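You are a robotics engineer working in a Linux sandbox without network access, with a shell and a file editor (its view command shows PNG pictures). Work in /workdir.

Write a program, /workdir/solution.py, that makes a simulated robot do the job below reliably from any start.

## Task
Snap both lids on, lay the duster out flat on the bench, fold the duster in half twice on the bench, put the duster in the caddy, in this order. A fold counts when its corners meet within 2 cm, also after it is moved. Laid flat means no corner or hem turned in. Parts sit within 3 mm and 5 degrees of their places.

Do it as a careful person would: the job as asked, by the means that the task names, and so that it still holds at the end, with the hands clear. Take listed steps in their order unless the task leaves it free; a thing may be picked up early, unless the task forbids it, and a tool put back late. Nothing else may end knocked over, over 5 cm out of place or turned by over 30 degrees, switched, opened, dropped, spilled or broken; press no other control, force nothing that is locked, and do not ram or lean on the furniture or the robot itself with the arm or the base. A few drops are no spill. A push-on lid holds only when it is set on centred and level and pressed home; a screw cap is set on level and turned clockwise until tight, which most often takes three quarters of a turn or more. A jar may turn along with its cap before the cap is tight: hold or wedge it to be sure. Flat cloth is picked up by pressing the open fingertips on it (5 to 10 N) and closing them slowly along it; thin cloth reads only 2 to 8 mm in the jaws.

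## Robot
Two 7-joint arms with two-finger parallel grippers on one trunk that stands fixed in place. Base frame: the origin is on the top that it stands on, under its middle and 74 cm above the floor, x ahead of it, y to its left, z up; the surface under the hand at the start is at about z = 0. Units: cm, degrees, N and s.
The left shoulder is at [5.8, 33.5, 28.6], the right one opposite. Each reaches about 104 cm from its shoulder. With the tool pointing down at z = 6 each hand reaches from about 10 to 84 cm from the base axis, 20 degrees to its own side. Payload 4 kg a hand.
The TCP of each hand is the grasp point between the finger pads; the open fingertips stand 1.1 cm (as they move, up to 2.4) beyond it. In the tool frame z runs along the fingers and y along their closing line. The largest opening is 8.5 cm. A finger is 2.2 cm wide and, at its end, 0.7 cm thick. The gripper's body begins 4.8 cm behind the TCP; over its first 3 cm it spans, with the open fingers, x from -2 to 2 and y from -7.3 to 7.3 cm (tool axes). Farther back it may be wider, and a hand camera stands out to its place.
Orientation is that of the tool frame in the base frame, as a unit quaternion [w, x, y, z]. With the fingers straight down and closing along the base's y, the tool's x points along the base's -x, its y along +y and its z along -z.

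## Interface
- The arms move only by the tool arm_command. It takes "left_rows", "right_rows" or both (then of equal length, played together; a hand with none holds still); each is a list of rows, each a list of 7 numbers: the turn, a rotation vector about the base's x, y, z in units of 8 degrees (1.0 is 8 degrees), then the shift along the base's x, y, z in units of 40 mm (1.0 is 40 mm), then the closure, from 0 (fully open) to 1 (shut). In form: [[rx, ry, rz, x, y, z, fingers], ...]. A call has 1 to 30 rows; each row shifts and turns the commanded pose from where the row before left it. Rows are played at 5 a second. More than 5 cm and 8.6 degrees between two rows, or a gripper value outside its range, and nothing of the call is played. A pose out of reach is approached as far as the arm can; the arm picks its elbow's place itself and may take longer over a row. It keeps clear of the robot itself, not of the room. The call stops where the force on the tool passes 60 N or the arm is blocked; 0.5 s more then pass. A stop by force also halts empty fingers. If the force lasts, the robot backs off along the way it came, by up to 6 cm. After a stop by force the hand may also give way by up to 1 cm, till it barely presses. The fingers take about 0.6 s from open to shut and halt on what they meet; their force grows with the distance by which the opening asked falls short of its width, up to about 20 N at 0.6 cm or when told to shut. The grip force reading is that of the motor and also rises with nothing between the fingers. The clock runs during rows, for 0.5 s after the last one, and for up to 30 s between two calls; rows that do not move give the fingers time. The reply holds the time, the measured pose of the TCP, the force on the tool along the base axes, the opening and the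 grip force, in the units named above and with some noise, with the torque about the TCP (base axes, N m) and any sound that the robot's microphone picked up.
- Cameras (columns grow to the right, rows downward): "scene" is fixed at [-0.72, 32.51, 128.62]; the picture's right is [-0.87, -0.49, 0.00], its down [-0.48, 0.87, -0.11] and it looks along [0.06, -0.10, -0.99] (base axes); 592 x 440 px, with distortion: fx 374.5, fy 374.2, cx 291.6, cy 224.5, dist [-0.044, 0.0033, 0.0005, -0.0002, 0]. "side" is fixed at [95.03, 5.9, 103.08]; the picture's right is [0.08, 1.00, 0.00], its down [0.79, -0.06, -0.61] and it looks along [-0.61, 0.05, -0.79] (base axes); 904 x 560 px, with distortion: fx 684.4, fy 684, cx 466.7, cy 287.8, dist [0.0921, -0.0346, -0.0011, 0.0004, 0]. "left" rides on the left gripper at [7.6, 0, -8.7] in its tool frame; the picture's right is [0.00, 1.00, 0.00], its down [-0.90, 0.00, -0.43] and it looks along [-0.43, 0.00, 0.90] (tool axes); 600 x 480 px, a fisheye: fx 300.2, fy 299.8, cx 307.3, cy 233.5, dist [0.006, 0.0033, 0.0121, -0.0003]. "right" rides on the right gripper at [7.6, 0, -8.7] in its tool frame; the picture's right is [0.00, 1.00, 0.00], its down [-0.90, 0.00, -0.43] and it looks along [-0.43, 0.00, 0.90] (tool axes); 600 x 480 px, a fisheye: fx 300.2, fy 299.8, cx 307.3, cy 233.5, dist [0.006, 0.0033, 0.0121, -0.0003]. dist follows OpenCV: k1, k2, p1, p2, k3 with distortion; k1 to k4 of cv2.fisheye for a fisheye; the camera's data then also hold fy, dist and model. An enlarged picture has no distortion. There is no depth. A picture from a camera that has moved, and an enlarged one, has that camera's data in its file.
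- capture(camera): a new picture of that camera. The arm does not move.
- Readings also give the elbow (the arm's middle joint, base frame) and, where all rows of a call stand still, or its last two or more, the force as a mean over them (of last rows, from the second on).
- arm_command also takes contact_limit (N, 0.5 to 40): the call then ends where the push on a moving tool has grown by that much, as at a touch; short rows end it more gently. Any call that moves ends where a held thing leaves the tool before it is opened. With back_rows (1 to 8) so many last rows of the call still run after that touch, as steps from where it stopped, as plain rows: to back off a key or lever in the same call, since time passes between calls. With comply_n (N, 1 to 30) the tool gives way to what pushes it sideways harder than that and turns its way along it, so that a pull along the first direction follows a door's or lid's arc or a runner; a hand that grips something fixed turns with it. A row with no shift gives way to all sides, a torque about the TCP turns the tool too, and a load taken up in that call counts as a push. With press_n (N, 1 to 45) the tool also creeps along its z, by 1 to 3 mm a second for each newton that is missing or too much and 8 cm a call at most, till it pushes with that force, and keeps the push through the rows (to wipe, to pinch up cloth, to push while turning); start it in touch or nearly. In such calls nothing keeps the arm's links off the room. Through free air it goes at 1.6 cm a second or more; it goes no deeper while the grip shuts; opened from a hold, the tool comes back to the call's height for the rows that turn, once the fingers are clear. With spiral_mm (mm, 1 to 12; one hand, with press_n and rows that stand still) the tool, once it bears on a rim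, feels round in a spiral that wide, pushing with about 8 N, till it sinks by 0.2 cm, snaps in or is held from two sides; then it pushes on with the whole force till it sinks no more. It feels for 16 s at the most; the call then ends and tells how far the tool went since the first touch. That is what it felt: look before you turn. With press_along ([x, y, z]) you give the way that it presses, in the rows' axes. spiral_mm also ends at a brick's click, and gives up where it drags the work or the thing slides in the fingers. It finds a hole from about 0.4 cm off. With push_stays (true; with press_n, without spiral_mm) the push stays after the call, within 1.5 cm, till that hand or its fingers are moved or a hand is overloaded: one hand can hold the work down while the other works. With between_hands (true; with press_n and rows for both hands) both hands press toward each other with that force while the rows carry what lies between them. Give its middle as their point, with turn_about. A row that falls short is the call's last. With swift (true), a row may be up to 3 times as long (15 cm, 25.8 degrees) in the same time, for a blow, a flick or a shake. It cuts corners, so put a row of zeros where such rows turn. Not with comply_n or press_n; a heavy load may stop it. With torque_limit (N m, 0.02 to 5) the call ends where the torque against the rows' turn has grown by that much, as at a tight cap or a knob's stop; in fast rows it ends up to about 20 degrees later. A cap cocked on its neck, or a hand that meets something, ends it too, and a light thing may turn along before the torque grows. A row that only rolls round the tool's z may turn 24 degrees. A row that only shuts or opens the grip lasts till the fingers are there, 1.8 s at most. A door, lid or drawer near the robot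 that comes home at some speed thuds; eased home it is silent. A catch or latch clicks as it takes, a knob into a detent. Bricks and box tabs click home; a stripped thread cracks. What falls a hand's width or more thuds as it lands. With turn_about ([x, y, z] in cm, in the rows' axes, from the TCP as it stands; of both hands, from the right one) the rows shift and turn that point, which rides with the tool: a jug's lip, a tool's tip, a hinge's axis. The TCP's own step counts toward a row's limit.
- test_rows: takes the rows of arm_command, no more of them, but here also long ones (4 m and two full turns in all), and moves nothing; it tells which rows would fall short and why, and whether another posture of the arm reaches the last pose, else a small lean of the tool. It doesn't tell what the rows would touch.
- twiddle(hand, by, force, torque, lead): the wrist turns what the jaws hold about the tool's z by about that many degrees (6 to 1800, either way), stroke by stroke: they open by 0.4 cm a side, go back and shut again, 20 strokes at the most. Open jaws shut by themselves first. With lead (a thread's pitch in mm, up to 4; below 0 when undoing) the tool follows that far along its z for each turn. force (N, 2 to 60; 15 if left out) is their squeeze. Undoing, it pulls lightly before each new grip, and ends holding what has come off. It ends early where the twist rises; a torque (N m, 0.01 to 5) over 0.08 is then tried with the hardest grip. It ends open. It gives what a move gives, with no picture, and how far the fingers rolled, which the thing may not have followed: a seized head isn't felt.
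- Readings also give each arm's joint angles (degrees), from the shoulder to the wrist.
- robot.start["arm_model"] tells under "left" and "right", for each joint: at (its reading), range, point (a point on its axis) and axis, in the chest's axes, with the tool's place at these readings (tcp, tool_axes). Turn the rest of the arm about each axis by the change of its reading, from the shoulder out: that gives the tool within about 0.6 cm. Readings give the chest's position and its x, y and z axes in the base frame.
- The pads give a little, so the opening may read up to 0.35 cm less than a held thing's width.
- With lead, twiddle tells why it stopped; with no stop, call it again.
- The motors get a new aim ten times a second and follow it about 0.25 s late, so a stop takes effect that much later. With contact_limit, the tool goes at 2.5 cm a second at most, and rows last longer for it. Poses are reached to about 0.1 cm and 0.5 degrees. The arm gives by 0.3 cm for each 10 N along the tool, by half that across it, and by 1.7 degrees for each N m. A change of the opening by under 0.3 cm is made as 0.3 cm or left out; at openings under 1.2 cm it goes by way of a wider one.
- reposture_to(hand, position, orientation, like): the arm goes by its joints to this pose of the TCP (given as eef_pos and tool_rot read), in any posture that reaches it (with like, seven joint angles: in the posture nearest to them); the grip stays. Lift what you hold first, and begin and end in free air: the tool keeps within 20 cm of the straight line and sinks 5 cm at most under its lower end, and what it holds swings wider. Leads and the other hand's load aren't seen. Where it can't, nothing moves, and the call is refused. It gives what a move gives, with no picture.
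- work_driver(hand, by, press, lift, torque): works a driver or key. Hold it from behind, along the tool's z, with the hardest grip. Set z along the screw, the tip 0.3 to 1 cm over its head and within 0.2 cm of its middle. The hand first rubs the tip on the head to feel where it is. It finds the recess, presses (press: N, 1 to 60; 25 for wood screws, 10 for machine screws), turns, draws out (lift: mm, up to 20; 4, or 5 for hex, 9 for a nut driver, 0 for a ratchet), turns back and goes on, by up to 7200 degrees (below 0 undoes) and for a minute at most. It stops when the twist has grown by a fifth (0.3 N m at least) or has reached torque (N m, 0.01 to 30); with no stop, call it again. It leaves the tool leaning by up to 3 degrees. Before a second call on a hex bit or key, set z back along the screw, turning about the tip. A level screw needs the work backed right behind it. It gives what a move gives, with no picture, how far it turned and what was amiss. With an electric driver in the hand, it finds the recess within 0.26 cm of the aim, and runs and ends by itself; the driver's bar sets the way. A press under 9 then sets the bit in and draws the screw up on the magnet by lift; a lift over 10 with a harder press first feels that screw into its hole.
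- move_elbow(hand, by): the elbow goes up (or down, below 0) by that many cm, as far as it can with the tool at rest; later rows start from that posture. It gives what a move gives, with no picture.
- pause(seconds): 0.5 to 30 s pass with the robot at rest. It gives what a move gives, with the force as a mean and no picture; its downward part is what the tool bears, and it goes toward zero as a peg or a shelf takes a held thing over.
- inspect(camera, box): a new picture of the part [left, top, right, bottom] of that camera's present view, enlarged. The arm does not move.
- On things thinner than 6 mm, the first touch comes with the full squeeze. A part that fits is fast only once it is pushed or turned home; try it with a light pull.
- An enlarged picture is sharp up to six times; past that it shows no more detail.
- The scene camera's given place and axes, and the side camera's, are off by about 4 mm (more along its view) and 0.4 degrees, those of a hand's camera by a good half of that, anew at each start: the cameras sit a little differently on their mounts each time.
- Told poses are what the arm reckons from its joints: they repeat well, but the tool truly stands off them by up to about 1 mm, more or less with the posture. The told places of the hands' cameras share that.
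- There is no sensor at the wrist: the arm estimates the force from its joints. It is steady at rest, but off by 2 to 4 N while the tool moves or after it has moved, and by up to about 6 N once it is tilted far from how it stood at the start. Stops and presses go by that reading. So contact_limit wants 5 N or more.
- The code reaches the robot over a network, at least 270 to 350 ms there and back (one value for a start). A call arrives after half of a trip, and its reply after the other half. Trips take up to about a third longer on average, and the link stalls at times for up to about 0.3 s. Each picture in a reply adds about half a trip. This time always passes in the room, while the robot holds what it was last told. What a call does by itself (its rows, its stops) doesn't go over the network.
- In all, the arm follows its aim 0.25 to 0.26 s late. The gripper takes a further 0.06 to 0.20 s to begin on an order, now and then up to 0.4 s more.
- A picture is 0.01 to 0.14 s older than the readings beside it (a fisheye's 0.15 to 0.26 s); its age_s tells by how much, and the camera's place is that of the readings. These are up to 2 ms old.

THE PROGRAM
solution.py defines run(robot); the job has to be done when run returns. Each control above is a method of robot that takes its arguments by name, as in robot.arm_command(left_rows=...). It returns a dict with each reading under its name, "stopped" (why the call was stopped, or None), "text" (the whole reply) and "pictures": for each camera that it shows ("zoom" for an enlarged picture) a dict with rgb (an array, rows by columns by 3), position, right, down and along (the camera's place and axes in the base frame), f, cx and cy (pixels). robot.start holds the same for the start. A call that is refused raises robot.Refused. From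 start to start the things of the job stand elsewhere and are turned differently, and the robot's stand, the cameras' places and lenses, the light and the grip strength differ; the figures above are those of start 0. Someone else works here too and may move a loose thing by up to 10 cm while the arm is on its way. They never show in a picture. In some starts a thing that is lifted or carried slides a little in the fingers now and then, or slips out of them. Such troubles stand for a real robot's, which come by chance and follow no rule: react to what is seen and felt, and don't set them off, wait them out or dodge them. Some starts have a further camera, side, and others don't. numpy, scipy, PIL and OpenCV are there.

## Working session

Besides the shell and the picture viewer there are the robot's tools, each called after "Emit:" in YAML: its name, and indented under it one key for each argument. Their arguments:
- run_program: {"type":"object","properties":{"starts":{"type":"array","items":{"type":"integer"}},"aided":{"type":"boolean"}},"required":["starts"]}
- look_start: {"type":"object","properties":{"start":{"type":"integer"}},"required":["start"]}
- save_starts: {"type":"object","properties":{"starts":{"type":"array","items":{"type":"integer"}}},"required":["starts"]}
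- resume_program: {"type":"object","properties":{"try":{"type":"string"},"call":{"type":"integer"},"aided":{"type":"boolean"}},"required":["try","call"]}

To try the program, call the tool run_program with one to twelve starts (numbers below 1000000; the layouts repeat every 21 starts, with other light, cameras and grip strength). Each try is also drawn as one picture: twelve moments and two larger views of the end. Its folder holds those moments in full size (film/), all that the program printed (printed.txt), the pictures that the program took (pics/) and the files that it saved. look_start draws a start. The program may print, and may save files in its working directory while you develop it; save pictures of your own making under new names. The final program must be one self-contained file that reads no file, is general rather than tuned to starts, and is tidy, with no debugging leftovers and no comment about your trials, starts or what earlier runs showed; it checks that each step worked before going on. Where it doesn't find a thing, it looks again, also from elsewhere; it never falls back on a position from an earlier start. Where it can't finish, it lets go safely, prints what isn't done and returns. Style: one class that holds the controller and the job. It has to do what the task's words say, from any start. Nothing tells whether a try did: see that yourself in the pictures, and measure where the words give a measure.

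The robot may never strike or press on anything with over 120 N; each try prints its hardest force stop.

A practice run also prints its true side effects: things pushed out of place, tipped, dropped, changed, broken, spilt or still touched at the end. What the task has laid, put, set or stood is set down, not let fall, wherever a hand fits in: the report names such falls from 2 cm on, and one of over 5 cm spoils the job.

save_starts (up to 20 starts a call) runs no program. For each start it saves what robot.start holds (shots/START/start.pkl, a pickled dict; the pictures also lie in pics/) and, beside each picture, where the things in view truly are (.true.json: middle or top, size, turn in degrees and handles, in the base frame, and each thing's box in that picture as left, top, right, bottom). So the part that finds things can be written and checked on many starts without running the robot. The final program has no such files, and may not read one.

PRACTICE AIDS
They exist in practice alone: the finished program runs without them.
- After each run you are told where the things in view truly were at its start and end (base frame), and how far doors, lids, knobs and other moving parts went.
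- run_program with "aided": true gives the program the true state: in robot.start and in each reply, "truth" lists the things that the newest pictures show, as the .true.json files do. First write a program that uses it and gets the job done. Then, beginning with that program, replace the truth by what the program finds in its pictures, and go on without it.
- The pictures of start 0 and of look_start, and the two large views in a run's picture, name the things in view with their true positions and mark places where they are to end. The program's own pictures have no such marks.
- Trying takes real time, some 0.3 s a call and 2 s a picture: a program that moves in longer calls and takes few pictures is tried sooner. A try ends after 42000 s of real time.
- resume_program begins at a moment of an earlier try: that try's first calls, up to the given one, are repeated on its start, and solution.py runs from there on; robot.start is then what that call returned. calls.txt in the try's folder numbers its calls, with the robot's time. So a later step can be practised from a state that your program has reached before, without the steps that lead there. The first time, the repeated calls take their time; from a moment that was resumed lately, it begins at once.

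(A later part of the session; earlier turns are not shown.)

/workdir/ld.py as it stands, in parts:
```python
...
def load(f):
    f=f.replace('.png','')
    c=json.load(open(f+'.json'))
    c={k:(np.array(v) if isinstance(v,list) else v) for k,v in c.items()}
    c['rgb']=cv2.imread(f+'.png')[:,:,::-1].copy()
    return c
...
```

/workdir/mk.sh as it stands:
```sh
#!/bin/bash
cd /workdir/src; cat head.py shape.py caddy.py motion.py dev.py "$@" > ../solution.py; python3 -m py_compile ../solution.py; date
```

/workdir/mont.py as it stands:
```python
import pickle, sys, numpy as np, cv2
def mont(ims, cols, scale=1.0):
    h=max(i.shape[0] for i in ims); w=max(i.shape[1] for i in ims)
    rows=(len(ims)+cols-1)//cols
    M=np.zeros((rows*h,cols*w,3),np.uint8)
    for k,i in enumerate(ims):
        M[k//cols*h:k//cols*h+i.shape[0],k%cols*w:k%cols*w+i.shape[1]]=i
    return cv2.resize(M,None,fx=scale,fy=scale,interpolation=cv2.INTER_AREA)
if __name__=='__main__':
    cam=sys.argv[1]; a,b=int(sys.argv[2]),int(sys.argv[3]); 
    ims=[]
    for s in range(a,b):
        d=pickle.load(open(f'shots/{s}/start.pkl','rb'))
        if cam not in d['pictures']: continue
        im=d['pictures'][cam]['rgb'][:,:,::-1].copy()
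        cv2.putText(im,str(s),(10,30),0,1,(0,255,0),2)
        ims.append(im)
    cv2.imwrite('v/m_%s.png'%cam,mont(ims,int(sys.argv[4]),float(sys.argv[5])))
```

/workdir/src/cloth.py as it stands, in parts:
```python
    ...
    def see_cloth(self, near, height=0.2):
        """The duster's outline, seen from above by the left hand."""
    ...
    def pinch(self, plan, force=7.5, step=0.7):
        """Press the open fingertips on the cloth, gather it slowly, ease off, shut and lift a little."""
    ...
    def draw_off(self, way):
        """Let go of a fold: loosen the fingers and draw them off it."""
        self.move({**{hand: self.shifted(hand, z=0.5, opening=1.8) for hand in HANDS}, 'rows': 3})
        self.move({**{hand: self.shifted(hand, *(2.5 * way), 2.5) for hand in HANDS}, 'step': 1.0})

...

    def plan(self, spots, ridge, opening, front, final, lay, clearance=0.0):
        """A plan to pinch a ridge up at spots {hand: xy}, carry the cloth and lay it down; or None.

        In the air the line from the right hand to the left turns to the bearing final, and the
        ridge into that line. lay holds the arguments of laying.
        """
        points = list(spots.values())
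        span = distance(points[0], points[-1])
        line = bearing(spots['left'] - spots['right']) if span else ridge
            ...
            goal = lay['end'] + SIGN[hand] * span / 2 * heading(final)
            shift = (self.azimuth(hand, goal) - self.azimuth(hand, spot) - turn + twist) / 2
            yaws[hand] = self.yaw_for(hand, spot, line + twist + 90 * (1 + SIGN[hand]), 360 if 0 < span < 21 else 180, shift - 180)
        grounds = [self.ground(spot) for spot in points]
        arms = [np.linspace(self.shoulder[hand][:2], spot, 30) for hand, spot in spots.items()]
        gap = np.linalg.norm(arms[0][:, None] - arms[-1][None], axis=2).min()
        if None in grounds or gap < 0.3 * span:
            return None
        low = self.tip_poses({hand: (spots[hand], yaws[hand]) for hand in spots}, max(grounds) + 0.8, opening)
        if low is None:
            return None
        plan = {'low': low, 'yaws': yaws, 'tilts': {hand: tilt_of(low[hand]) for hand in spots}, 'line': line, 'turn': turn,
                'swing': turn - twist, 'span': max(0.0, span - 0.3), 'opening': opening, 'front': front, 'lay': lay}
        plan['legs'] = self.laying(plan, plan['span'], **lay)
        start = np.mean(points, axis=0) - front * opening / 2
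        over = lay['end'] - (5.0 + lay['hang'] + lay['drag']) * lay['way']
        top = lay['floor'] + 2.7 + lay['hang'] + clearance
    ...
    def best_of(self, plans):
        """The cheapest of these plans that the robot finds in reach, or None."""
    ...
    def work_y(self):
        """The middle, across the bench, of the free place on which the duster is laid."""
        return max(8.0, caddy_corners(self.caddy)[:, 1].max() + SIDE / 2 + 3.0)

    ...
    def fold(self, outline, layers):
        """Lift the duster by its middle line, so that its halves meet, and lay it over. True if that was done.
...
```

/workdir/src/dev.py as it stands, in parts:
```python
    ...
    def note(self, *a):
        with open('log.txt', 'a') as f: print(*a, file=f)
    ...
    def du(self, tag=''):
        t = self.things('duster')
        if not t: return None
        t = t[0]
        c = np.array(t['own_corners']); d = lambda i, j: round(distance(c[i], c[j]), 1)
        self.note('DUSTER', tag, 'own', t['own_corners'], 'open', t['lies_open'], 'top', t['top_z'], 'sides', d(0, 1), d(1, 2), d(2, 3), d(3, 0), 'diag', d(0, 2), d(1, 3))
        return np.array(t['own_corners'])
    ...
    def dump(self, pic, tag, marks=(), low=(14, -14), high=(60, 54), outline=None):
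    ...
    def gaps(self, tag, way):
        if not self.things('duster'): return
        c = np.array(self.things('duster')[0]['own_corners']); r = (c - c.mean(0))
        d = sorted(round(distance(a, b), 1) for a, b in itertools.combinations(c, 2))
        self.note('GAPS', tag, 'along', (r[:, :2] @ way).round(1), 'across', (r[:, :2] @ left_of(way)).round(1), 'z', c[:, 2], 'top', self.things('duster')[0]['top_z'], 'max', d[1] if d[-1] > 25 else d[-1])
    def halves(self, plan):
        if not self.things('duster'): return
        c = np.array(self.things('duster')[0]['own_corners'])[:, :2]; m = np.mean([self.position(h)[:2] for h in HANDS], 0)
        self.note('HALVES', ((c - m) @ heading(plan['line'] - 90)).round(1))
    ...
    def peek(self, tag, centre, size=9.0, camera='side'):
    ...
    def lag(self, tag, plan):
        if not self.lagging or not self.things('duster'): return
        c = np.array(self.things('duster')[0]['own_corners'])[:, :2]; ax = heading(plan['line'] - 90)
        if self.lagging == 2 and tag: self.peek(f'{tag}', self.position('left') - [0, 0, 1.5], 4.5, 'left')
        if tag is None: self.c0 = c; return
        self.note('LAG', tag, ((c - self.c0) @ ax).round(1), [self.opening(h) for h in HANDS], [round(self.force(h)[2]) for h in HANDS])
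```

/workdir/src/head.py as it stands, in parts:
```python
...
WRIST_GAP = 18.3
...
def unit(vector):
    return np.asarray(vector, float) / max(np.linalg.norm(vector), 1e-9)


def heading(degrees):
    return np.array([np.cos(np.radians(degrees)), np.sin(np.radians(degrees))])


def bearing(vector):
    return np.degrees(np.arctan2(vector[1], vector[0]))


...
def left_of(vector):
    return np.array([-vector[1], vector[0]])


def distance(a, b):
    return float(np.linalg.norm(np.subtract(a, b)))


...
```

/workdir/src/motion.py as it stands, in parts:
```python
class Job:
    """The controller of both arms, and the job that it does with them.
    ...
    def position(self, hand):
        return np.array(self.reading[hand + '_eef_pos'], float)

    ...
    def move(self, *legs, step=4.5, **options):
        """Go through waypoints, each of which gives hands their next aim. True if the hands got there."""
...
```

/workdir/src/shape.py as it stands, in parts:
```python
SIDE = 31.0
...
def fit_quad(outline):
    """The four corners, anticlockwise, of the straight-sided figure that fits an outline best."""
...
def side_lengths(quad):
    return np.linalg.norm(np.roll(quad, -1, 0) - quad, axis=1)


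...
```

```bash
cd /workdir; cat src/shape.py src/caddy.py src/dev.py; cat src/y1.py src/y2.py
```

```text
SIDE = 31.0
LAYER = 0.12
PINCH = 4.6
GATHERED = 1.3
CELL = 0.15
WORK_LOW, WORK_HIGH = np.array([8.0, -56.0]), np.array([60.0, 62.0])


def cloth_mask(picture, height):
    """The largest yellow patch on the bench as a top-view mask, and whether all of it is in view."""
    colours, shown = top_view(picture, WORK_LOW, WORK_HIGH, height, CELL)
    colours = cv2.GaussianBlur(colours, (0, 0), 0.7)
    yellow = yellowness(colours)
    lit = shown & (colours[..., 0] > 0.55 * np.median(colours[..., 0][shown]))
    wood = np.percentile(yellow[lit], 40)
    mask = ndimage.binary_opening((yellow > wood + 0.17) & shown & (colours[..., 0] > 35), iterations=1)
    labels, count = ndimage.label(ndimage.binary_closing(mask, iterations=3))
    if count == 0:
        return None, False
    mask = ndimage.binary_fill_holes(labels == 1 + np.argmax(np.bincount(labels.ravel())[1:]))
    if mask.sum() * CELL ** 2 < 50:
        return None, False
    rim = ndimage.binary_dilation(mask, iterations=5) & ~mask
    hidden = ~shown | (colours[..., 0] < 0.3 * np.median(colours[..., 0][mask]))
    return mask, (rim & hidden).sum() < 0.03 * rim.sum()


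def outline_of(mask, spacing=0.25):
    """The edge of a mask as evenly spaced points, anticlockwise seen from above."""
    contour = max(cv2.findContours(mask.astype(np.uint8), cv2.RETR_EXTERNAL, cv2.CHAIN_APPROX_NONE)[0], key=len)
    points = ndimage.gaussian_filter1d(contour[:, 0, ::-1] * CELL + WORK_LOW, 1.5, axis=0, mode='wrap')
    if cv2.contourArea(points.astype(np.float32), oriented=True) < 0:
        points = points[::-1]
    closed = np.vstack([points, points[:1]])
    along = np.r_[0, np.cumsum(np.linalg.norm(np.diff(closed, axis=0), axis=1))]
    marks = np.arange(0, along[-1], spacing)
    return np.stack([np.interp(marks, along, closed[:, axis]) for axis in (0, 1)], -1)


def area_of(outline):
    return cv2.contourArea(outline.astype(np.float32))


def tips_of(outline, reach=14):
    """The outline's convex corners, each with its place, its angle and the way into the cloth."""
    ahead, behind = np.roll(outline, -reach, 0) - outline, np.roll(outline, reach, 0) - outline
    angles = (bearing(behind.T) - bearing(ahead.T)) % 360
    tips = []
    for index in np.flatnonzero((angles == ndimage.minimum_filter1d(angles, 17, mode='wrap')) & (angles < 150)):
        inward = heading(bearing(ahead[index]) + angles[index] / 2)
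        tips.append({'index': index, 'point': outline[index], 'angle': angles[index], 'inward': inward})
    return tips


def whole_edges(outline, tips, corner):
    """Pairs of tips that may lie on one hem, each after its doubt; corner is a tip known to be the cloth's own."""
    pairs = []
    for first, second in itertools.permutations(tips, 2):
        steps = (second['index'] - first['index']) % len(outline)
        length = distance(first['point'], second['point'])
        if not 0.55 * SIDE < length < 1.25 * SIDE or steps > len(outline) / 2:
            continue
        stretch = np.roll(outline, -first['index'], 0)[:steps] - first['point']
        bow = stretch @ left_of(unit(second['point'] - first['point']))
        doubt = (max(0.0, SIDE - 1.0 - length) / 2.5 + max(0.0, length - SIDE - 0.7) / 1.0
                 + max(0.0, -bow.min() - 0.4) / 0.8 + max(0.0, bow.max() - 1.0) / 2.0)
        for tip in (first, second):
            if corner and tip['index'] == corner['index']:
                doubt -= 1.0
            else:
                doubt += max(0.0, tip['angle'] - 98) / 15 + max(0.0, 80 - tip['angle']) / 25
        pairs.append((doubt, first, second))
    return pairs


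def straight_run(outline, index, sense):
    """For how many points the outline runs straight on from an index, anticlockwise (sense 1) or clockwise."""
    points = outline[(index + sense * np.arange(min(4 * int(SIDE), len(outline) // 2))) % len(outline)]
    for count in range(16, len(points)):
        off = (points[4:count] - points[4]) @ left_of(unit(points[count] - points[4]))
        if (sense * off).min() < -0.7 or (sense * off).max() > 1.1:
            return count - 6
    return len(points) - 1


def trailing_tip(outline, laid):
    """The tip that came down first as the duster was laid, which is one of its own corners."""
    return min(tips_of(outline), key=lambda tip: tip['point'] @ laid['way'] + 0.04 * abs(tip['angle'] - 85), default=None)


def hold_points(outline, laid):
    """Pairs of points to hang the duster from, anticlockwise along its outline, the most promising first.

    Best are the two ends of a hem. Next best is a corner with a point far along one of its hems.
    The side by which it was last held is left out: it may be a fold that only looks like a hem.
    """
    tips = tips_of(outline)
    tail = trailing_tip(outline, laid) if laid else None
    if laid:
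        head = (outline @ laid['way']).max()
        held = lambda tip: tip['point'] @ laid['way'] > head - (7.0 if laid['hands'] == 2 else 4.0)
    pairs = []
    for doubt, first, second in whole_edges(outline, tips, tail):
        count = held(first) + held(second) if laid else 0
        if count < (laid['hands'] if laid else 1):
            pairs.append((doubt + 1.0 * count + 1.5 * (not laid), first['point'], second['point']))
    for sense in (1, -1) if tail else ():
        run = straight_run(outline, tail['index'], sense)
        far = outline[(tail['index'] + sense * max(run - 4, 72)) % len(outline)]
        pairs.append((5.0 - run / 60, *(tail['point'], far)[::sense]))
    return [pair[1:] for pair in sorted(pairs, key=lambda pair: pair[0]) if pair[0] < (5.0 if tail else 3.0)]


def drag_tips(outline, laid, misses):
    """Tips to drag the duster by, the likeliest corner first; each miss moves on to the next."""
    tail = trailing_tip(outline, laid) if laid else None
    tips = sorted(tips_of(outline), key=lambda tip: abs(tip['angle'] - 65) - 100 * (tail is not None and tip['index'] == tail['index']))
    middle = outline.mean(axis=0)
    tips += [{'point': point, 'inward': unit(middle - point)} for point in outline[::len(outline) // 8]]
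    return tips[misses % len(tips):] + tips[:misses % len(tips)]


def pinch_spot(outline, point, yaw, opening, caution):
    """The place nearest to a point of the outline where fingers turned by yaw find enough cloth between them."""
    axes, step = np.array([heading(yaw), heading(yaw + 90)]), 0.1
    patch = np.zeros((241, 241), np.uint8)
    cv2.fillPoly(patch, [np.round((outline - point) @ axes.T / step + 120).astype(np.int32)], 1)
    cover = cv2.blur(patch.astype(np.float32), (int((2.9 + 2 * caution) / step) | 1, int((opening + 1.5 + caution) / step) | 1))
    across, along = (np.indices(patch.shape) - 120) * step
    cost = np.hypot(along, across) + 7.5 * (1 - cover) + 20 * np.maximum(0, 0.6 - cover)
    best = np.unravel_index(np.argmin(cost), cost.shape)
    return point + np.array([along[best], across[best]]) @ axes


def fit_quad(outline):
    """The four corners, anticlockwise, of the straight-sided figure that fits an outline best."""
    quad = cv2.boxPoints(cv2.minAreaRect(outline.astype(np.float32))).astype(float)
    if cv2.contourArea(quad.astype(np.float32), oriented=True) < 0:
        quad = quad[::-1]
    for band in (2.5, 1.0):
        lines = []
        for start, end in zip(quad, np.roll(quad, -1, 0)):
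            way = unit(end - start)
            along, off = (outline - start) @ way, (outline - start) @ left_of(way)
            near = (np.abs(off) < band) & (np.abs(along / distance(start, end) - 0.5) < 0.38)
            if near.sum() < 8:
                return quad
            line = cv2.fitLine(outline[near].astype(np.float32), cv2.DIST_HUBER, 0.15, 0.01, 0.01).ravel()
            normal = left_of(line[:2])
            lines.append([*normal, normal @ line[2:]])
        lines = np.array(lines, float)
        quad = np.array([np.linalg.lstsq(lines[[k - 1, k], :2], lines[[k - 1, k], 2], rcond=None)[0] for k in range(4)])
    return quad


def side_lengths(quad):
    return np.linalg.norm(np.roll(quad, -1, 0) - quad, axis=1)


def flat_faults(outline):
    """How far an outline falls short of the spread square: at its worst corner, and along its hems."""
    quad = fit_quad(outline)
    corner = max(np.linalg.norm(outline - point, axis=1).min() for point in quad)
    dent = max(cv2.pointPolygonTest(quad.astype(np.float32), (float(x), float(y)), True) for x, y in outline)
    return corner, max(dent, np.abs(side_lengths(quad) - SIDE).max())



CADDY_SIZE = np.array([27.0, 30.0])
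TRAY_SIZE, TRAY_MIDDLE, TRAY_FLOOR = np.array([25.8, 21.6]), np.array([0.0, -3.6]), 0.6


def in_caddy(caddy, xy):
    """A point in the frame of a caddy [x, y, yaw]: along its shelf, and toward the shelf."""
    return (np.asarray(xy) - caddy[:2]) @ np.array([heading(caddy[2]), heading(caddy[2] + 90)]).T


def from_caddy(caddy, local):
    return caddy[:2] + np.asarray(local) @ np.array([heading(caddy[2]), heading(caddy[2] + 90)])


def caddy_corners(caddy):
    return from_caddy(caddy, CADDY_SIZE / 2 * np.array([[1, 1], [-1, 1], [-1, -1], [1, -1]]))
    truth = None
    t0 = None
    def note(self, *a):
        with open('log.txt', 'a') as f: print(*a, file=f)
    def trace(self, paths, options):
        import time
        r = self.reading
        if r.get('truth'): self.truth = r['truth']
        now = time.time(); self.t0 = self.t0 or now
        s = f"  . t={r['clock']} ({now-self.t0:.0f}s)"
        for h in paths:
            s += f" {h[0].upper()} {np.round(self.position(h),1).tolist()} y{self.aim[h][3]:.0f} l{np.linalg.norm(self.aim[h][4:6]):.0f} F{np.round(self.force(h)).astype(int).tolist()} w{self.opening(h)} g{r[h+'_grip_force']}"
            e = distance(self.position(h), self.aim[h][:3])
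            if e > 0.5 and not r['stopped']: s += f' OFF{e:.1f}'
        if options: s += ' ' + str(options)
        ex = [l for l in r['text'].split('\n') if not l.startswith(('left_', 'right_', 'chest', 'clock', 'right joints', 'left joints'))]
        self.note(s, ' | '.join(ex)[:330])
    def things(self, name):
        return [t for t in (self.truth or self.robot.start.get('truth') or []) if t['name'] == name]
    def du(self, tag=''):
        t = self.things('duster')
        if not t: return None
        t = t[0]
        c = np.array(t['own_corners']); d = lambda i, j: round(distance(c[i], c[j]), 1)
        self.note('DUSTER', tag, 'own', t['own_corners'], 'open', t['lies_open'], 'top', t['top_z'], 'sides', d(0, 1), d(1, 2), d(2, 3), d(3, 0), 'diag', d(0, 2), d(1, 3))
        return np.array(t['own_corners'])
    nsave = 0
    def dump(self, pic, tag, marks=(), low=(14, -14), high=(60, 54), outline=None):
        import pickle
        self.nsave += 1
        t = self.things('duster')
        col, _ = top_view(pic, low, high, 0.2, 0.125)
        im = np.ascontiguousarray(col.clip(0, 255).astype(np.uint8)[:, :, ::-1])
        px = lambda p: (int((p[1]-low[1])*8), int((p[0]-low[0])*8))
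        if outline is not None:
            for p in outline[::2]: im[min(max(px(p)[1], 0), im.shape[0]-1), min(max(px(p)[0], 0), im.shape[1]-1)] = 0
        if t:
            for k, c in enumerate(t[0]['own_corners']):
                cv2.circle(im, px(c), 3, (255, 0, 0), 1); cv2.putText(im, f'{k}', px(np.add(c, 0.5)), 0, 0.6, (255, 0, 0), 2)
        for m in marks: cv2.circle(im, px(m), 6, (0, 0, 255), 2)
        cv2.imwrite(f'v{self.nsave:02d}_{tag}.png', im)
        pickle.dump(dict(pic=pic, truth=t), open(f'v{self.nsave:02d}_{tag}.pkl', 'wb'))
    def true_caddy(self):
        t = [t for t in self.things('caddy') if 'top' in t][0]
        return np.array([*(t['top'][:2] + 3.6 * heading(t['yaw'] + 270)), wrap(t['yaw'] + 180)])
    def true_wall(self):
        return self.things('bench')[0]['top'][1] - 81 + 0.7
    def gaps(self, tag, way):
        if not self.things('duster'): return
        c = np.array(self.things('duster')[0]['own_corners']); r = (c - c.mean(0))
        d = sorted(round(distance(a, b), 1) for a, b in itertools.combinations(c, 2))
        self.note('GAPS', tag, 'along', (r[:, :2] @ way).round(1), 'across', (r[:, :2] @ left_of(way)).round(1), 'z', c[:, 2], 'top', self.things('duster')[0]['top_z'], 'max', d[1] if d[-1] > 25 else d[-1])
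    def halves(self, plan):
        if not self.things('duster'): return
        c = np.array(self.things('duster')[0]['own_corners'])[:, :2]; m = np.mean([self.position(h)[:2] for h in HANDS], 0)
        self.note('HALVES', ((c - m) @ heading(plan['line'] - 90)).round(1))
    def key(self):
        return int(round(self.robot.start['pictures']['scene']['position'][0]*100 + self.robot.start['pictures']['scene']['position'][1]*100))

    views = {}
    def peek(self, tag, centre, size=9.0, camera='side'):
        if camera not in self.views or camera in HANDS:
            try: self.views[camera] = self.picture(camera)
            except self.robot.Refused: camera = 'scene'; self.views[camera] = self.picture(camera)
        view = self.views[camera]
        c = np.array([*centre[:2], centre[2] if len(centre) > 2 else 1.5])
        pts = [c + size*(a*np.array(view['right']) + b*np.array(view['down'])) for a in (-1, 1) for b in (-.75, .75)]
        z = self.enlarged(camera, view, pts)
        self.nsave += 1
        cv2.imwrite(f'p{self.nsave:02d}_{tag}.png', cv2.resize(z['rgb'][:, :, ::-1], (480, 360), interpolation=cv2.INTER_AREA))
    filming = False
    def film(self, tag):
        if self.filming:
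            hs = [h for h in HANDS if self.opening(h) < 7] or HANDS
            c = np.mean([self.position(h) for h in hs], 0)
            self.peek(tag, [c[0], c[1], c[2]/2], 26.0)
    lagging = False
    def lag(self, tag, plan):
        if not self.lagging or not self.things('duster'): return
        c = np.array(self.things('duster')[0]['own_corners'])[:, :2]; ax = heading(plan['line'] - 90)
        if self.lagging == 2 and tag: self.peek(f'{tag}', self.position('left') - [0, 0, 1.5], 4.5, 'left')
        if tag is None: self.c0 = c; return
        self.note('LAG', tag, ((c - self.c0) @ ax).round(1), [self.opening(h) for h in HANDS], [round(self.force(h)[2]) for h in HANDS])

    var = dict(tries=14, corner=1.0, hem=1.1, thick=0.42, slack=0.8, bias=(0.4, 0.0))
    def work(self):
        self.truth = self.robot.start['truth']
        self.caddy = self.true_caddy(); self.front_edge = 55.5
        self.wall = self.true_wall()
        near = np.array(self.things('duster')[0]['centre'][:2]) if self.things('duster') else np.array([34., 0])
        self.outline = self.spread(near)
        for layers in (1, 2):
            ok = self.fold(self.outline, layers)
            self.outline = self.see_cloth(np.array([37.0, self.work_y()]), 0.2 * layers + 0.1); self.dump(self.seen, f'fold{layers}', outline=self.outline)
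            self.note('SIDES', ok, side_lengths(fit_quad(self.outline)).round(1), 'area', round(area_of(self.outline)))
            if not ok: return
        ok = self.stow(self.outline)
        place = from_caddy(self.caddy, TRAY_MIDDLE)
        self.outline = self.see_cloth(place, 1.1); self.dump(self.seen, 'stow', low=place - 23, high=place + 23, outline=self.outline)
        self.note('SIDES', ok, side_lengths(fit_quad(self.outline)).round(1), 'area', round(area_of(self.outline)))

def run(robot):
    try:
        Job(robot).work()
    except RuntimeError as error:
        print(error)

    lagging = 1
    def work(self):
        import os
        n = int(os.path.basename(os.getcwd())[:3])
        V = dict(op=8.0, f=8.0, step=0.5, inset=2.0, rin=1.6, ease=0.47, hold=0.0, fine=(), to=1.3, lift=3.0, tl=None)
        V.update(VARS[n]); self.note('VAR', VARS[n])
        self.truth = self.robot.start['truth']
        self.caddy = np.array([35., -25, 0]); self.front_edge = 55.5
        self.outline = outline = self.see_cloth(np.array([37., 10]), 0.3)
        quad = fit_quad(outline)
        middles = (quad + np.roll(quad, -1, 0)) / 2
        way, opening, floor, pitch = heading(0), V['op'], 0.55, 35.0
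        lay = {'end': np.array([37.0, self.work_y()]) + 6.5 * way, 'way': way, 'hang': SIDE / 2 + V['ease'] - opening / 2, 'drag': 0.0, 'floor': floor, 'pitch': pitch}
        plans = []
        for left, right in zip(middles, np.roll(middles, 2, 0)):
            line = unit(left - right)
            if distance(left, right) < 0.7 * SIDE:
                spots = {'left': left - V['inset'] * line, 'right': right + V['rin'] * line}
                plans.append(self.plan(spots, bearing(line), opening, np.zeros(2), bearing(way) + 90, lay))
                if plans[-1]: plans[-1]['spots'] = spots
        plan = self.best_of(plans)
        low = plan['low']
        if V['tl'] is not None:
            low = self.tip_poses({h: (plan['spots'][h], plan['yaws'][h]) for h in HANDS}, 0.8, opening, {'left': V['tl'], 'right': -14 - V['tl'] * 1.0})
            self.note('VAR tilts', [round(tilt_of(low[h])) for h in HANDS])
        self.move(self.above(low, 20.0), self.above(low, 9.0), {**low, 'step': 3.0})
        self.press(HANDS, V['f']); self.lag(None, plan)
        legs = self.sweeps(HANDS, [*np.linspace(opening, V['to'], int(np.ceil((opening - V['to']) / V['step'])) + 1)[1:]], plan['front'])
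        self.move(*legs, {'rows': 2}); self.lag('gathered', plan)
        if V['ease']:
            self.move({**{h: self.shifted(h, z=V['ease']) for h in HANDS}, 'rows': 2}, {'rows': 1}); self.lag('eased', plan)
        for o in V['fine']: self.move({h: self.shifted(h, opening=o) for h in HANDS}, {'rows': 1})
        self.move({h: self.shifted(h, opening=V['hold']) for h in HANDS}, {'rows': 2}); self.lag('shut', plan)
        self.move({**{h: self.shifted(h, z=2.0) for h in HANDS}, 'step': 1.0}); self.halves(plan)
        for leg in plan['lift'] + plan['legs']:
            for h in HANDS: leg[h][6] = V['hold']
        for leg in plan['lift']: leg['step'] = V['lift']
        self.move(*plan['lift'], {'rows': 3}); self.gaps('hang', way); self.lag('hang', plan)
        self.move(*plan['legs'])
        self.draw_off(way)
        self.gaps('fold2', way)

VARS = {42: dict(ease=1.1, to=1.8), 43: dict(ease=1.1, to=1.8), 44: dict(ease=1.3, to=2.2, f=7), 45: dict(ease=1.3, to=2.2, f=7), 46: dict(ease=1.3, to=2.2, f=7)}

def run(robot):
    try:
        Job(robot).work()
    except RuntimeError as error:
        print(error)
```

```bash
cd /workdir; ls runs | tail -60 | tr '\n' ' '; echo; for r in runs/03[0-9]* runs/04*; do echo $r $(ls $r | grep -c '^p[0-9]'); done | tr '\n' ';'; cat fl.sh lg.sh vw.py; cat shots/0/pics/000_scene.true.json | python3 -c "
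import json,sys
for t in json.load(sys.stdin):
    if t['name']=='duster': print(t)"
```

```text
009_start0 010_start0 011_start0 012_start0 013_start0 014_start10 014_start12 014_start13 014_start14 014_start15 014_start16 014_start17 014_start19 014_start3 014_start6 014_start7 014_start9 015_start13 016_start13 017_start13 018_start13 019_start13 020_start13 021_start13 022_start13 023_start13 024_start13 025_start13 026_start13 027_start13 028_start13 029_start0 029_start10 029_start12 029_start14 029_start16 029_start18 029_start19 029_start2 029_start3 029_start4 029_start7 029_start9 030_start13 031_start13 032_start13 033_start4 034_start12 035_start13 036_start12 037_start13 038_start12 039_start12 040_start12 041_start12 042_start4 043_start13 044_start12 045_start4 046_start13 
runs/030_start13 7;runs/031_start13 5;runs/032_start13 12;runs/033_start4 0;runs/034_start12 0;runs/035_start13 0;runs/036_start12 13;runs/037_start13 13;runs/038_start12 4;runs/039_start12 4;runs/040_start12 3;runs/041_start12 4;runs/042_start4 0;runs/043_start13 0;runs/044_start12 0;runs/045_start4 0;runs/046_start13 0;#!/bin/bash
for n in "$@"; do d=$(ls -d runs/${n}_*); echo "$d $(grep -E '^VAR' $d/log.txt | tr '\n' ' ')"; grep -E '^(LAG [gesl]|HALVES|GAPS|SLIP|SIDES)' $d/log.txt | sed -E 's/GAPS hang along.* z (\[[^]]*\]).*/hang z \1/; s/ z \[[^]]*\] top [0-9.]*//; s/^LAG //; s/  +/ /g' | cut -c1-110 | tr '\n' '|'; echo; done
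#!/bin/bash
# compact policy log: lg.sh RUN start...
r=$1; shift
for s in "$@"; do echo "=== $s"; grep -E '^(SHAPE|PLAN|PINCH|SPAN|SLIP|TEST|GAPS|HALVES|SIDES|NOTE)' runs/${r}_start$s/log.txt | sed -E 's/np.float64//g; s/^(SPAN [^ ]+ [^ ]+).*/\1/; s/ tilts.*//; s/^PINCH.*/&/; s/\(([0-9]+), ([0-9.]+), [0-9.]+\)/\2/g; s/[{}'"'"']//g; s/left: /L/; s/right: /R/' | cut -c1-130 | awk '{printf "%s%s", ($1=="SHAPE"||$1=="GAPS"||$1=="SIDES"?"\n":" |"), $0}' | sed -e 's/SHAPE //; s/ area / a/; s/faults /f/; s/misses /m/; s/PLAN cost /P/g; s/ line / l/g; s/ turn / t/g; s/ swing / s/g; s/PINCH//g; s/ span [0-9.]*//g' | cut -c1-200; echo; done
import sys, cv2
from mont import mont
cols=int(sys.argv[1]); sc=float(sys.argv[2])
ims=[]
for f in sys.argv[3:]:
    im=cv2.imread(f); cv2.putText(im,f.split('/')[-1][:-4],(5,22),0,0.7,(0,255,0),2); ims.append(im)
cv2.imwrite('v/m.png',mont(ims,cols,sc))Traceback (most recent call last):
  File "<string>", line 4, in <module>
    if t['name']=='duster': print(t)
       ~^^^^^^^^
TypeError: string indices must be integers, not 'str'
```

```bash
cd /workdir; python3 -c "
import json
d=json.load(open('shots/0/pics/000_scene.true.json'))
print(type(d), list(d)[:5])
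for k,v in d.items():
    if isinstance(v,list):
        for t in v:
            if isinstance(t,dict) and t.get('name')=='duster': print(t)
    else: print(k, str(v)[:600])
"; ls runs/036_start12 runs/032_start13; python3 vw.py 4 0.8 runs/036_start12/p0[1-9]*.png runs/036_start12/p1*.png
```

```text
<class 'dict'> ['time_s', 'things']
time_s 0.0
{'name': 'duster', 'centre': [29.8, 3.9, 2.4], 'corners': [[39.7, 2.2, 0.1], [25.2, 14.1, 0.1], [23.0, 10.0, 0.6], [28.1, -5.6, 1.8]], 'top_z': 7.6, 'own_corners': [[34.2, 11.5, 0.1], [39.7, 2.2, 0.1], [26.8, 6.6, 5.6], [25.2, 14.1, 0.1]], 'lies_open': 0.2, 'box': [230, 133, 276, 186]}
runs/032_start13:
calls.txt
film
film.png
log.txt
p02_g0.png
p03_u0.png
p04_g4.png
p05_u4.png
p06_g-4.png
p07_u-4.png
p08_g0.png
p09_u0.png
p10_g4.png
p11_u4.png
p12_g-4.png
p13_u-4.png
pics
printed.txt
solution.py
v01_plan.pkl
v01_plan.png

runs/036_start12:
calls.txt
film
film.png
log.txt
p02_Nonel.png
p03_Noner.png
p04_gatheredl.png
p05_gatheredr.png
p06_shutl.png
p07_shutr.png
p08_up0l.png
p09_up0r.png
p10_up1l.png
p11_up1r.png
p12_up2l.png
p13_up2r.png
p14_side.png
pics
printed.txt
solution.py
v01_plan.pkl
v01_plan.png
v15_fold2.pkl
v15_fold2.png
```

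View /workdir/v/m.png

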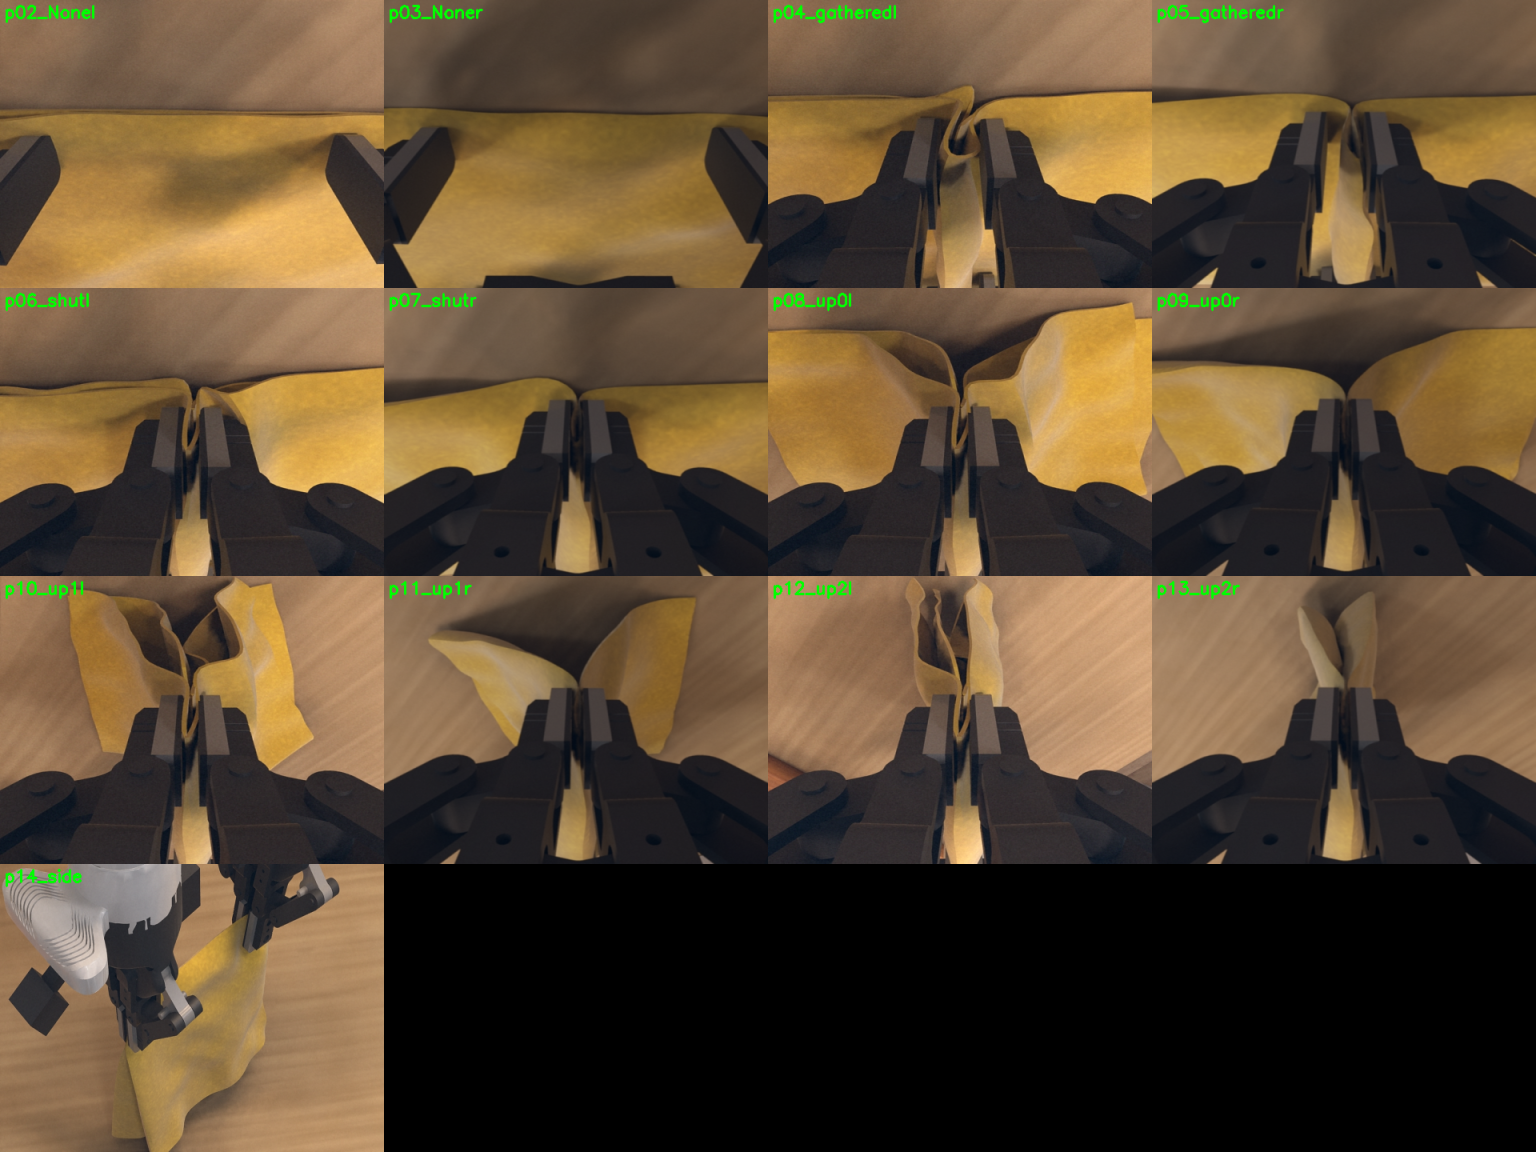

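```bash
cd /workdir; python3 - <<'E'
import re
s=open('src/cloth.py').read()
s=s.replace("def plan(self, spots, ridge, opening, front, final, lay, clearance=0.0):","def plan(self, spots, ridge, opening, front, final, lay, clearance=0.0, tilts=None):")
s=s.replace("for hand in spots}, max(grounds) + 0.8, opening)","for hand in spots}, max(grounds) + 0.8, opening, tilts)")
open('src/cloth.py','w').write(s)
E
cat > src/y4.py <<'E'

    lagging = 0
    var = dict(bias=(0.95, 0.0), ff=8.0)
    def work(self):
        import os
        n = int(os.path.basename(os.getcwd())[:3])
        V = dict(op=4.6, f=7.0, step=0.45, over=1.0, rin=1.3, tl=4, first=False, bias=0.95, peek=True, b2=0.0, floor=0.45, pitch=35.0, hang=0.4)
        V.update(VARS[n]); self.note('VAR', VARS[n])
        self.truth = self.robot.start['truth']
        self.caddy = np.array([35., -25, 0]); self.front_edge = 55.5
        if V['first']:
            self.var['bias'] = (V['bias'], 0.0)
            self.outline = self.see_cloth(self.du()[:, :2].mean(0), 0.2)
            self.fold(self.outline, 1)
        self.outline = outline = self.see_cloth(np.array([37., 10]), 0.3)
        quad = fit_quad(outline); self.note('SIDES', side_lengths(quad).round(2), 'clock', self.reading['clock'])
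        middles = (quad + np.roll(quad, -1, 0)) / 2
        way, opening = heading(0), V['op']
        lay = {'end': np.array([37.0, self.work_y()]) + 6.5 * way, 'way': way, 'hang': SIDE / 2 + V['hang'] - opening / 2, 'drag': 0.0, 'floor': V['floor'], 'pitch': V['pitch']}
        plans = []
        for left, right in zip(middles, np.roll(middles, 2, 0)):
            line = unit(left - right)
            if distance(left, right) < 0.7 * SIDE and line[1] > 0:
                near = outline[np.abs((outline - left) @ left_of(line)) < 3.0]
                edge = np.median(np.sort((near - left) @ line)[-20:]); self.note('VAR edge', round(edge, 2))
                shift = V['b2'] * left_of(line)
                spots = {'left': left + (edge + 1.1 - V['over']) * line + shift, 'right': right + V['rin'] * line + shift}
                spread = np.degrees((WRIST_GAP + 0.9 - distance(*spots.values())) / 32)
                plans.append(self.plan(spots, bearing(line), opening, np.zeros(2), bearing(way) + 90, lay, tilts={'left': V['tl'], 'right': -V['tl'] - spread}))
        plan = self.best_of(plans)
        self.lagging = 2 if V['peek'] else 1
        self.pinch(plan, V['f'], V['step']); self.halves(plan)
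        if V['peek']: self.peek('upr', self.position('right') - [0, 0, 1.5], 4.5, 'right')
        self.move(*plan['lift'], {'rows': 3}); self.gaps('hang', way); self.lag('hang', plan)
        self.move(*plan['legs'])
        self.draw_off(way)
        self.gaps('fold2', way)
        self.outline = self.see_cloth(np.array([37., 10]), 0.5); self.dump(self.seen, 'fold2', outline=self.outline)

VARS = {47: dict(first=True)}

def run(robot):
    try:
        Job(robot).work()
    except RuntimeError as error:
        print(error)
E
sed -i "s/if self.lagging == 2 and tag: self.peek(f'{tag}'/if self.lagging == 2: self.peek(f'{tag}'/" src/dev.py
./mk.sh cloth.py y4.py; for s in 0 4 12; do echo == $s; grep -n SHAPE runs/029_start$s/log.txt | tail -1; done; head -5 runs/029_start4/calls.txt
```

```text
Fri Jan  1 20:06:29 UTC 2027
== 0
117:SHAPE 5 area 966 faults 0.79 0.59 misses 0 t 221.8
== 4
144:SHAPE 7 area 995 faults 0.97 0.85 misses 0 t 265.1
== 12
241:SHAPE 11 area 1007 faults 0.6 0.88 misses 0 t 442.4
1 5.7 s arm_command
2 6.1 s capture
3 6.7 s test_rows
4 9.7 s arm_command
5 10.8 s arm_command
```

Emit:
resume_program:
  try: "014_start13"
  call: 75
  aided: true

```text
start 13: the program ran to its end; ended at 294 s after 42 calls; force stops 0; side effects: none; picture: runs/047_start13/film.png
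truly, at the start (base frame, cm): pot lid middle [38.2, -43.3, 3.0], turned 165.0 degrees; pot lid middle [17.8, -37.7, 3.0], turned 165.0 degrees; duster middle [23.6, -5.3, 2.1], its own corners [[27.3, 0.0, 0.1], [33.7, -6.8, 0.1], [17.6, -1.9, 1.5], [13.8, -1.8, 0.1]], 19% lying open; bench top [16.5, 25.0, 0.0], turned -90.0 degrees; caddy top [31.8, -26.4, 0.6], turned -15.0 degrees; caddy middle [30.9, -29.9, 2.3], turned 165.0 degrees; yellow plug middle [35.8, 65.5, 2.1], turned 90.0 degrees
truly, at the end (base frame, cm): pot lid middle [38.2, -43.3, 3.0], turned 165.0 degrees; pot lid middle [17.8, -37.7, 3.0], turned 165.0 degrees; duster middle [37.2, 8.0, 1.2], its own corners [[29.0, 15.8, 0.4], [30.1, 14.7, 0.7], [32.6, 13.8, 0.1], [29.2, 13.9, 0.1]], 25% lying open; bench top [16.5, 25.0, 0.0], turned -90.0 degrees; caddy top [31.8, -26.4, 0.6], turned -15.0 degrees; caddy middle [30.9, -29.9, 2.3], turned 165.0 degrees
```

```bash
cd /workdir; grep -vE '^  \.|^DUSTER' runs/047_start13/log.txt | cut -c1-200; python3 vw.py 4 0.8 runs/047_start13/p*.png runs/047_start13/v*fold2.png; grep -n capture runs/047_start13/calls.txt | tail -5
```

```text
VAR {'first': True}
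REPOSTURE left [-27.6, 10.7, -9.6, 104.0, 2.1, 65.6, 17.3] clock: 213.1
left_eef_pos: [40.02, 45.01, 26.0]
left_tool_rot: [-0.001, 1.0, 0.0, -0.001]
left_contact_force: [0.9, -2.4, -0.8]
left_ft_torque: [0.2, 0.06, -0.08]
left_gripper_width: 8.47
left_grip_fo
PLAN cost 0 line 90 turn -58 swing -58 span 27.7 tilts [0, 0]
PINCH {'left': (0, 0.2, 39.4), 'right': (0, 0.2, 39.3)}
HALVES [ 13.9 -12.2 -11.4  15.1]
GAPS hang along [-1.2 -0.5 -0.2  1.9] across [-16.3 -14.9  16.4  14.8] z [2.5 4.1 5.  2.8] top 17.9 max 3.4
GAPS fold1 along [-1.7  0.8  1.  -0.1] across [-16.2 -15.1  16.   15.3] z [0.4 0.8 0.2 0.1] top 2.1 max 2.8
SIDES [15.23 31.87 14.99 32.26] clock 251.5
VAR edge 0.13
PLAN cost 1 line 119 turn -29 swing -29 span 13.7 tilts [4, -14]
LAG gathered [ 1.6  1.6 -1.6 -1.6] [1.28, 1.23] [8, 4]
LAG shut [ 2.2  1.8 -1.6 -1.6] [0.2, 0.29] [-1, 0]
PINCH {'left': (4, 0.2, 40.5), 'right': (14, 0.29, 3.9)}
HALVES [-13.7 -12.6  14.4  13.6]
GAPS hang along [-1.4 -1.   1.1  1.4] across [ 1.   0.  -1.3  0.1] z [2.7 3.9 2.7 2.4] top 18.6 max 3.4
LAG hang [  8.1   6.6 -23.2 -21.5] [0.2, 0.2] [0, 0]
GAPS fold2 along [-1.2 -0.1  2.4 -1. ] across [ 1.3  0.2 -0.7 -0.6] z [0.4 0.7 0.1 0.1] top 3.5 max 4.1
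102:102 266.2 s capture
105:105 273.9 s capture
108:108 276.0 s capture
111:111 280.9 s capture
117:117 293.7 s capture
```

View /workdir/v/m.png

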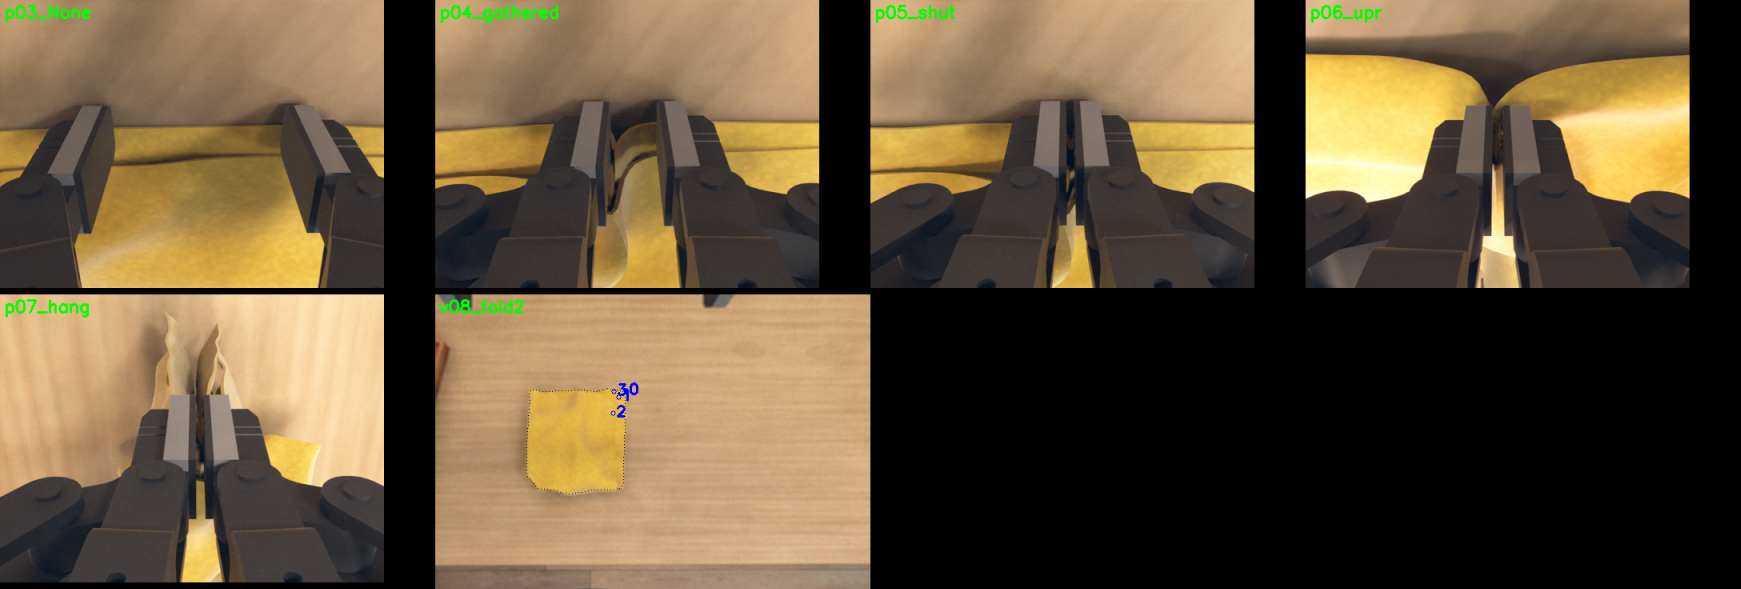

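```bash
cd /workdir; grep -E '^DUSTER' runs/047_start13/log.txt | cut -c1-220; grep -E '^(GAPS|HALVES|PLAN)' runs/015_start13/log.txt runs/029_start4/log.txt runs/029_start12/log.txt | grep -v PLAN | cut -c1-170; python3 vw.py 3 1.0 runs/047_start13/v0*.png
```

```text
DUSTER  own [[54.1, -4.1, 0.1], [22.9, -3.9, 0.5], [23.2, 27.2, 0.1], [54.5, 27.2, 0.1]] open 0.99 top 0.7 sides 31.2 31.1 31.3 31.3 diag 44.0 44.3
DUSTER pinched own [[51.7, -5.0, 0.1], [25.6, -3.6, 0.4], [26.5, 28.0, 0.1], [53.0, 26.5, 0.1]] open 0.86 top 3.3 sides 26.1 31.6 26.5 31.5 diag 41.5 40.7
DUSTER pinched own [[20.3, 8.7, 0.4], [22.5, 7.0, 0.8], [45.6, 21.0, 0.3], [44.2, 21.9, 0.1]] open 0.45 top 4.6 sides 2.8 27.0 1.7 27.3 diag 28.1 26.3
runs/015_start13/log.txt:GAPS hang along [ 0.3  0.  -0.4  0. ] across [-15.8 -15.7  15.9  15.6] z [2.8 2.6 2.9 2.7] top 18.3
runs/015_start13/log.txt:GAPS laid along [ 0.4 -0.  -0.1 -0.3] across [-15.8 -15.7  15.9  15.6] z [0.2 0.5 0.2 0.1] top 2.0
runs/015_start13/log.txt:GAPS off along [ 0.4 -0.  -0.1 -0.3] across [-15.8 -15.7  15.9  15.6] z [0.2 0.4 0.2 0.1] top 1.8
runs/015_start13/log.txt:GAPS hang along [-0.8 -2.9  0.6  3.2] across [-2.1  3.1  3.1 -4.1] z [0.1 3.  3.  0.1] top 18.7
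runs/015_start13/log.txt:GAPS laid along [-3.2 -0.1  2.5  0.6] across [-2.8  3.4  4.  -4.7] z [1.  0.1 0.1 0.1] top 2.5
runs/015_start13/log.txt:GAPS off along [-3.2 -0.1  2.5  0.6] across [-2.8  3.4  4.  -4.7] z [1.  0.1 0.1 0.1] top 2.5
runs/029_start4/log.txt:HALVES [ 13.8  13.7 -12.7 -13.5]
runs/029_start4/log.txt:GAPS hang along [ 0.3 -0.  -0.8  0.5] across [-16.3  14.7  16.1 -14.6] z [2.7 2.4 3.4 3.1] top 18.2 max 1.9
runs/029_start4/log.txt:GAPS fold1 along [-0.1  0.1  0.4 -0.4] across [-16.1  15.   16.  -14.9] z [0.4 0.1 0.6 0.2] top 1.2 max 1.3
runs/029_start4/log.txt:HALVES [-12.4  12.3  12.2 -10.6]
runs/029_start4/log.txt:GAPS hang along [-1.8  0.9  2.6 -1.6] across [ 0.2 -1.2  0.5  0.6] z [1.4 1.2 3.1 3.8] top 18.2 max 4.7
runs/029_start4/log.txt:GAPS fold2 along [-1.9  1.   0.6  0.2] across [ 0.4 -2.   0.6  0.8] z [1.1 0.1 0.8 0.9] top 2.3 max 3.9
runs/029_start12/log.txt:HALVES [-13.5  13.7  13.8 -13.7]
runs/029_start12/log.txt:GAPS hang along [-0.4  0.4  0.2 -0.3] across [ 15.7  15.4 -15.6 -15.5] z [3.  2.8 2.7 2.8] top 18.3 max 0.8
runs/029_start12/log.txt:GAPS fold1 along [ 0.1  0.1  0.1 -0.2] across [ 15.9  15.7 -15.9 -15.7] z [0.4 0.1 0.4 0.4] top 1.4 max 0.3
runs/029_start12/log.txt:HALVES [  9.6  11.9 -13.5 -12.4]
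runs/029_start12/log.txt:GAPS hang along [ 0.9  0.8 -0.2 -1.7] across [ 1.4 -0.4 -0.9 -0.1] z [4.  2.6 0.7 2.5] top 18.2 max 4.2
runs/029_start12/log.txt:GAPS fold2 along [ 2.   0.5 -1.8 -0.5] across [ 0.5  0.1 -0.7  0.2] z [1.  0.6 0.6 0.9] top 2.9 max 4.0
runs/029_start12/log.txt:GAPS pinch along [ 2.2  0.3 -2.  -0.6] across [ 1.4 -0.1 -0.9 -0.3] z [0.6 0.1 0.6 0.5] top 5.7 max 4.8
runs/029_start12/log.txt:GAPS hang along [ 0.7  0.8 -0.9 -0.7] across [ 1.6 -0.5 -0.9 -0.3] z [8.4 6.7 5.3 7. ] top 18.3 max 4.3
runs/029_start12/log.txt:GAPS laid along [ 2.4 -0.1 -1.9 -0.5] across [ 1.4 -0.3 -0.8 -0.3] z [1.4 0.8 0.9 1.4] top 4.9 max 4.9
runs/029_start12/log.txt:GAPS stow along [ 2.4 -0.1 -1.9 -0.5] across [ 1.5 -0.3 -0.9 -0.3] z [1.4 0.7 1.  1.4] top 3.9 max 4.9
```

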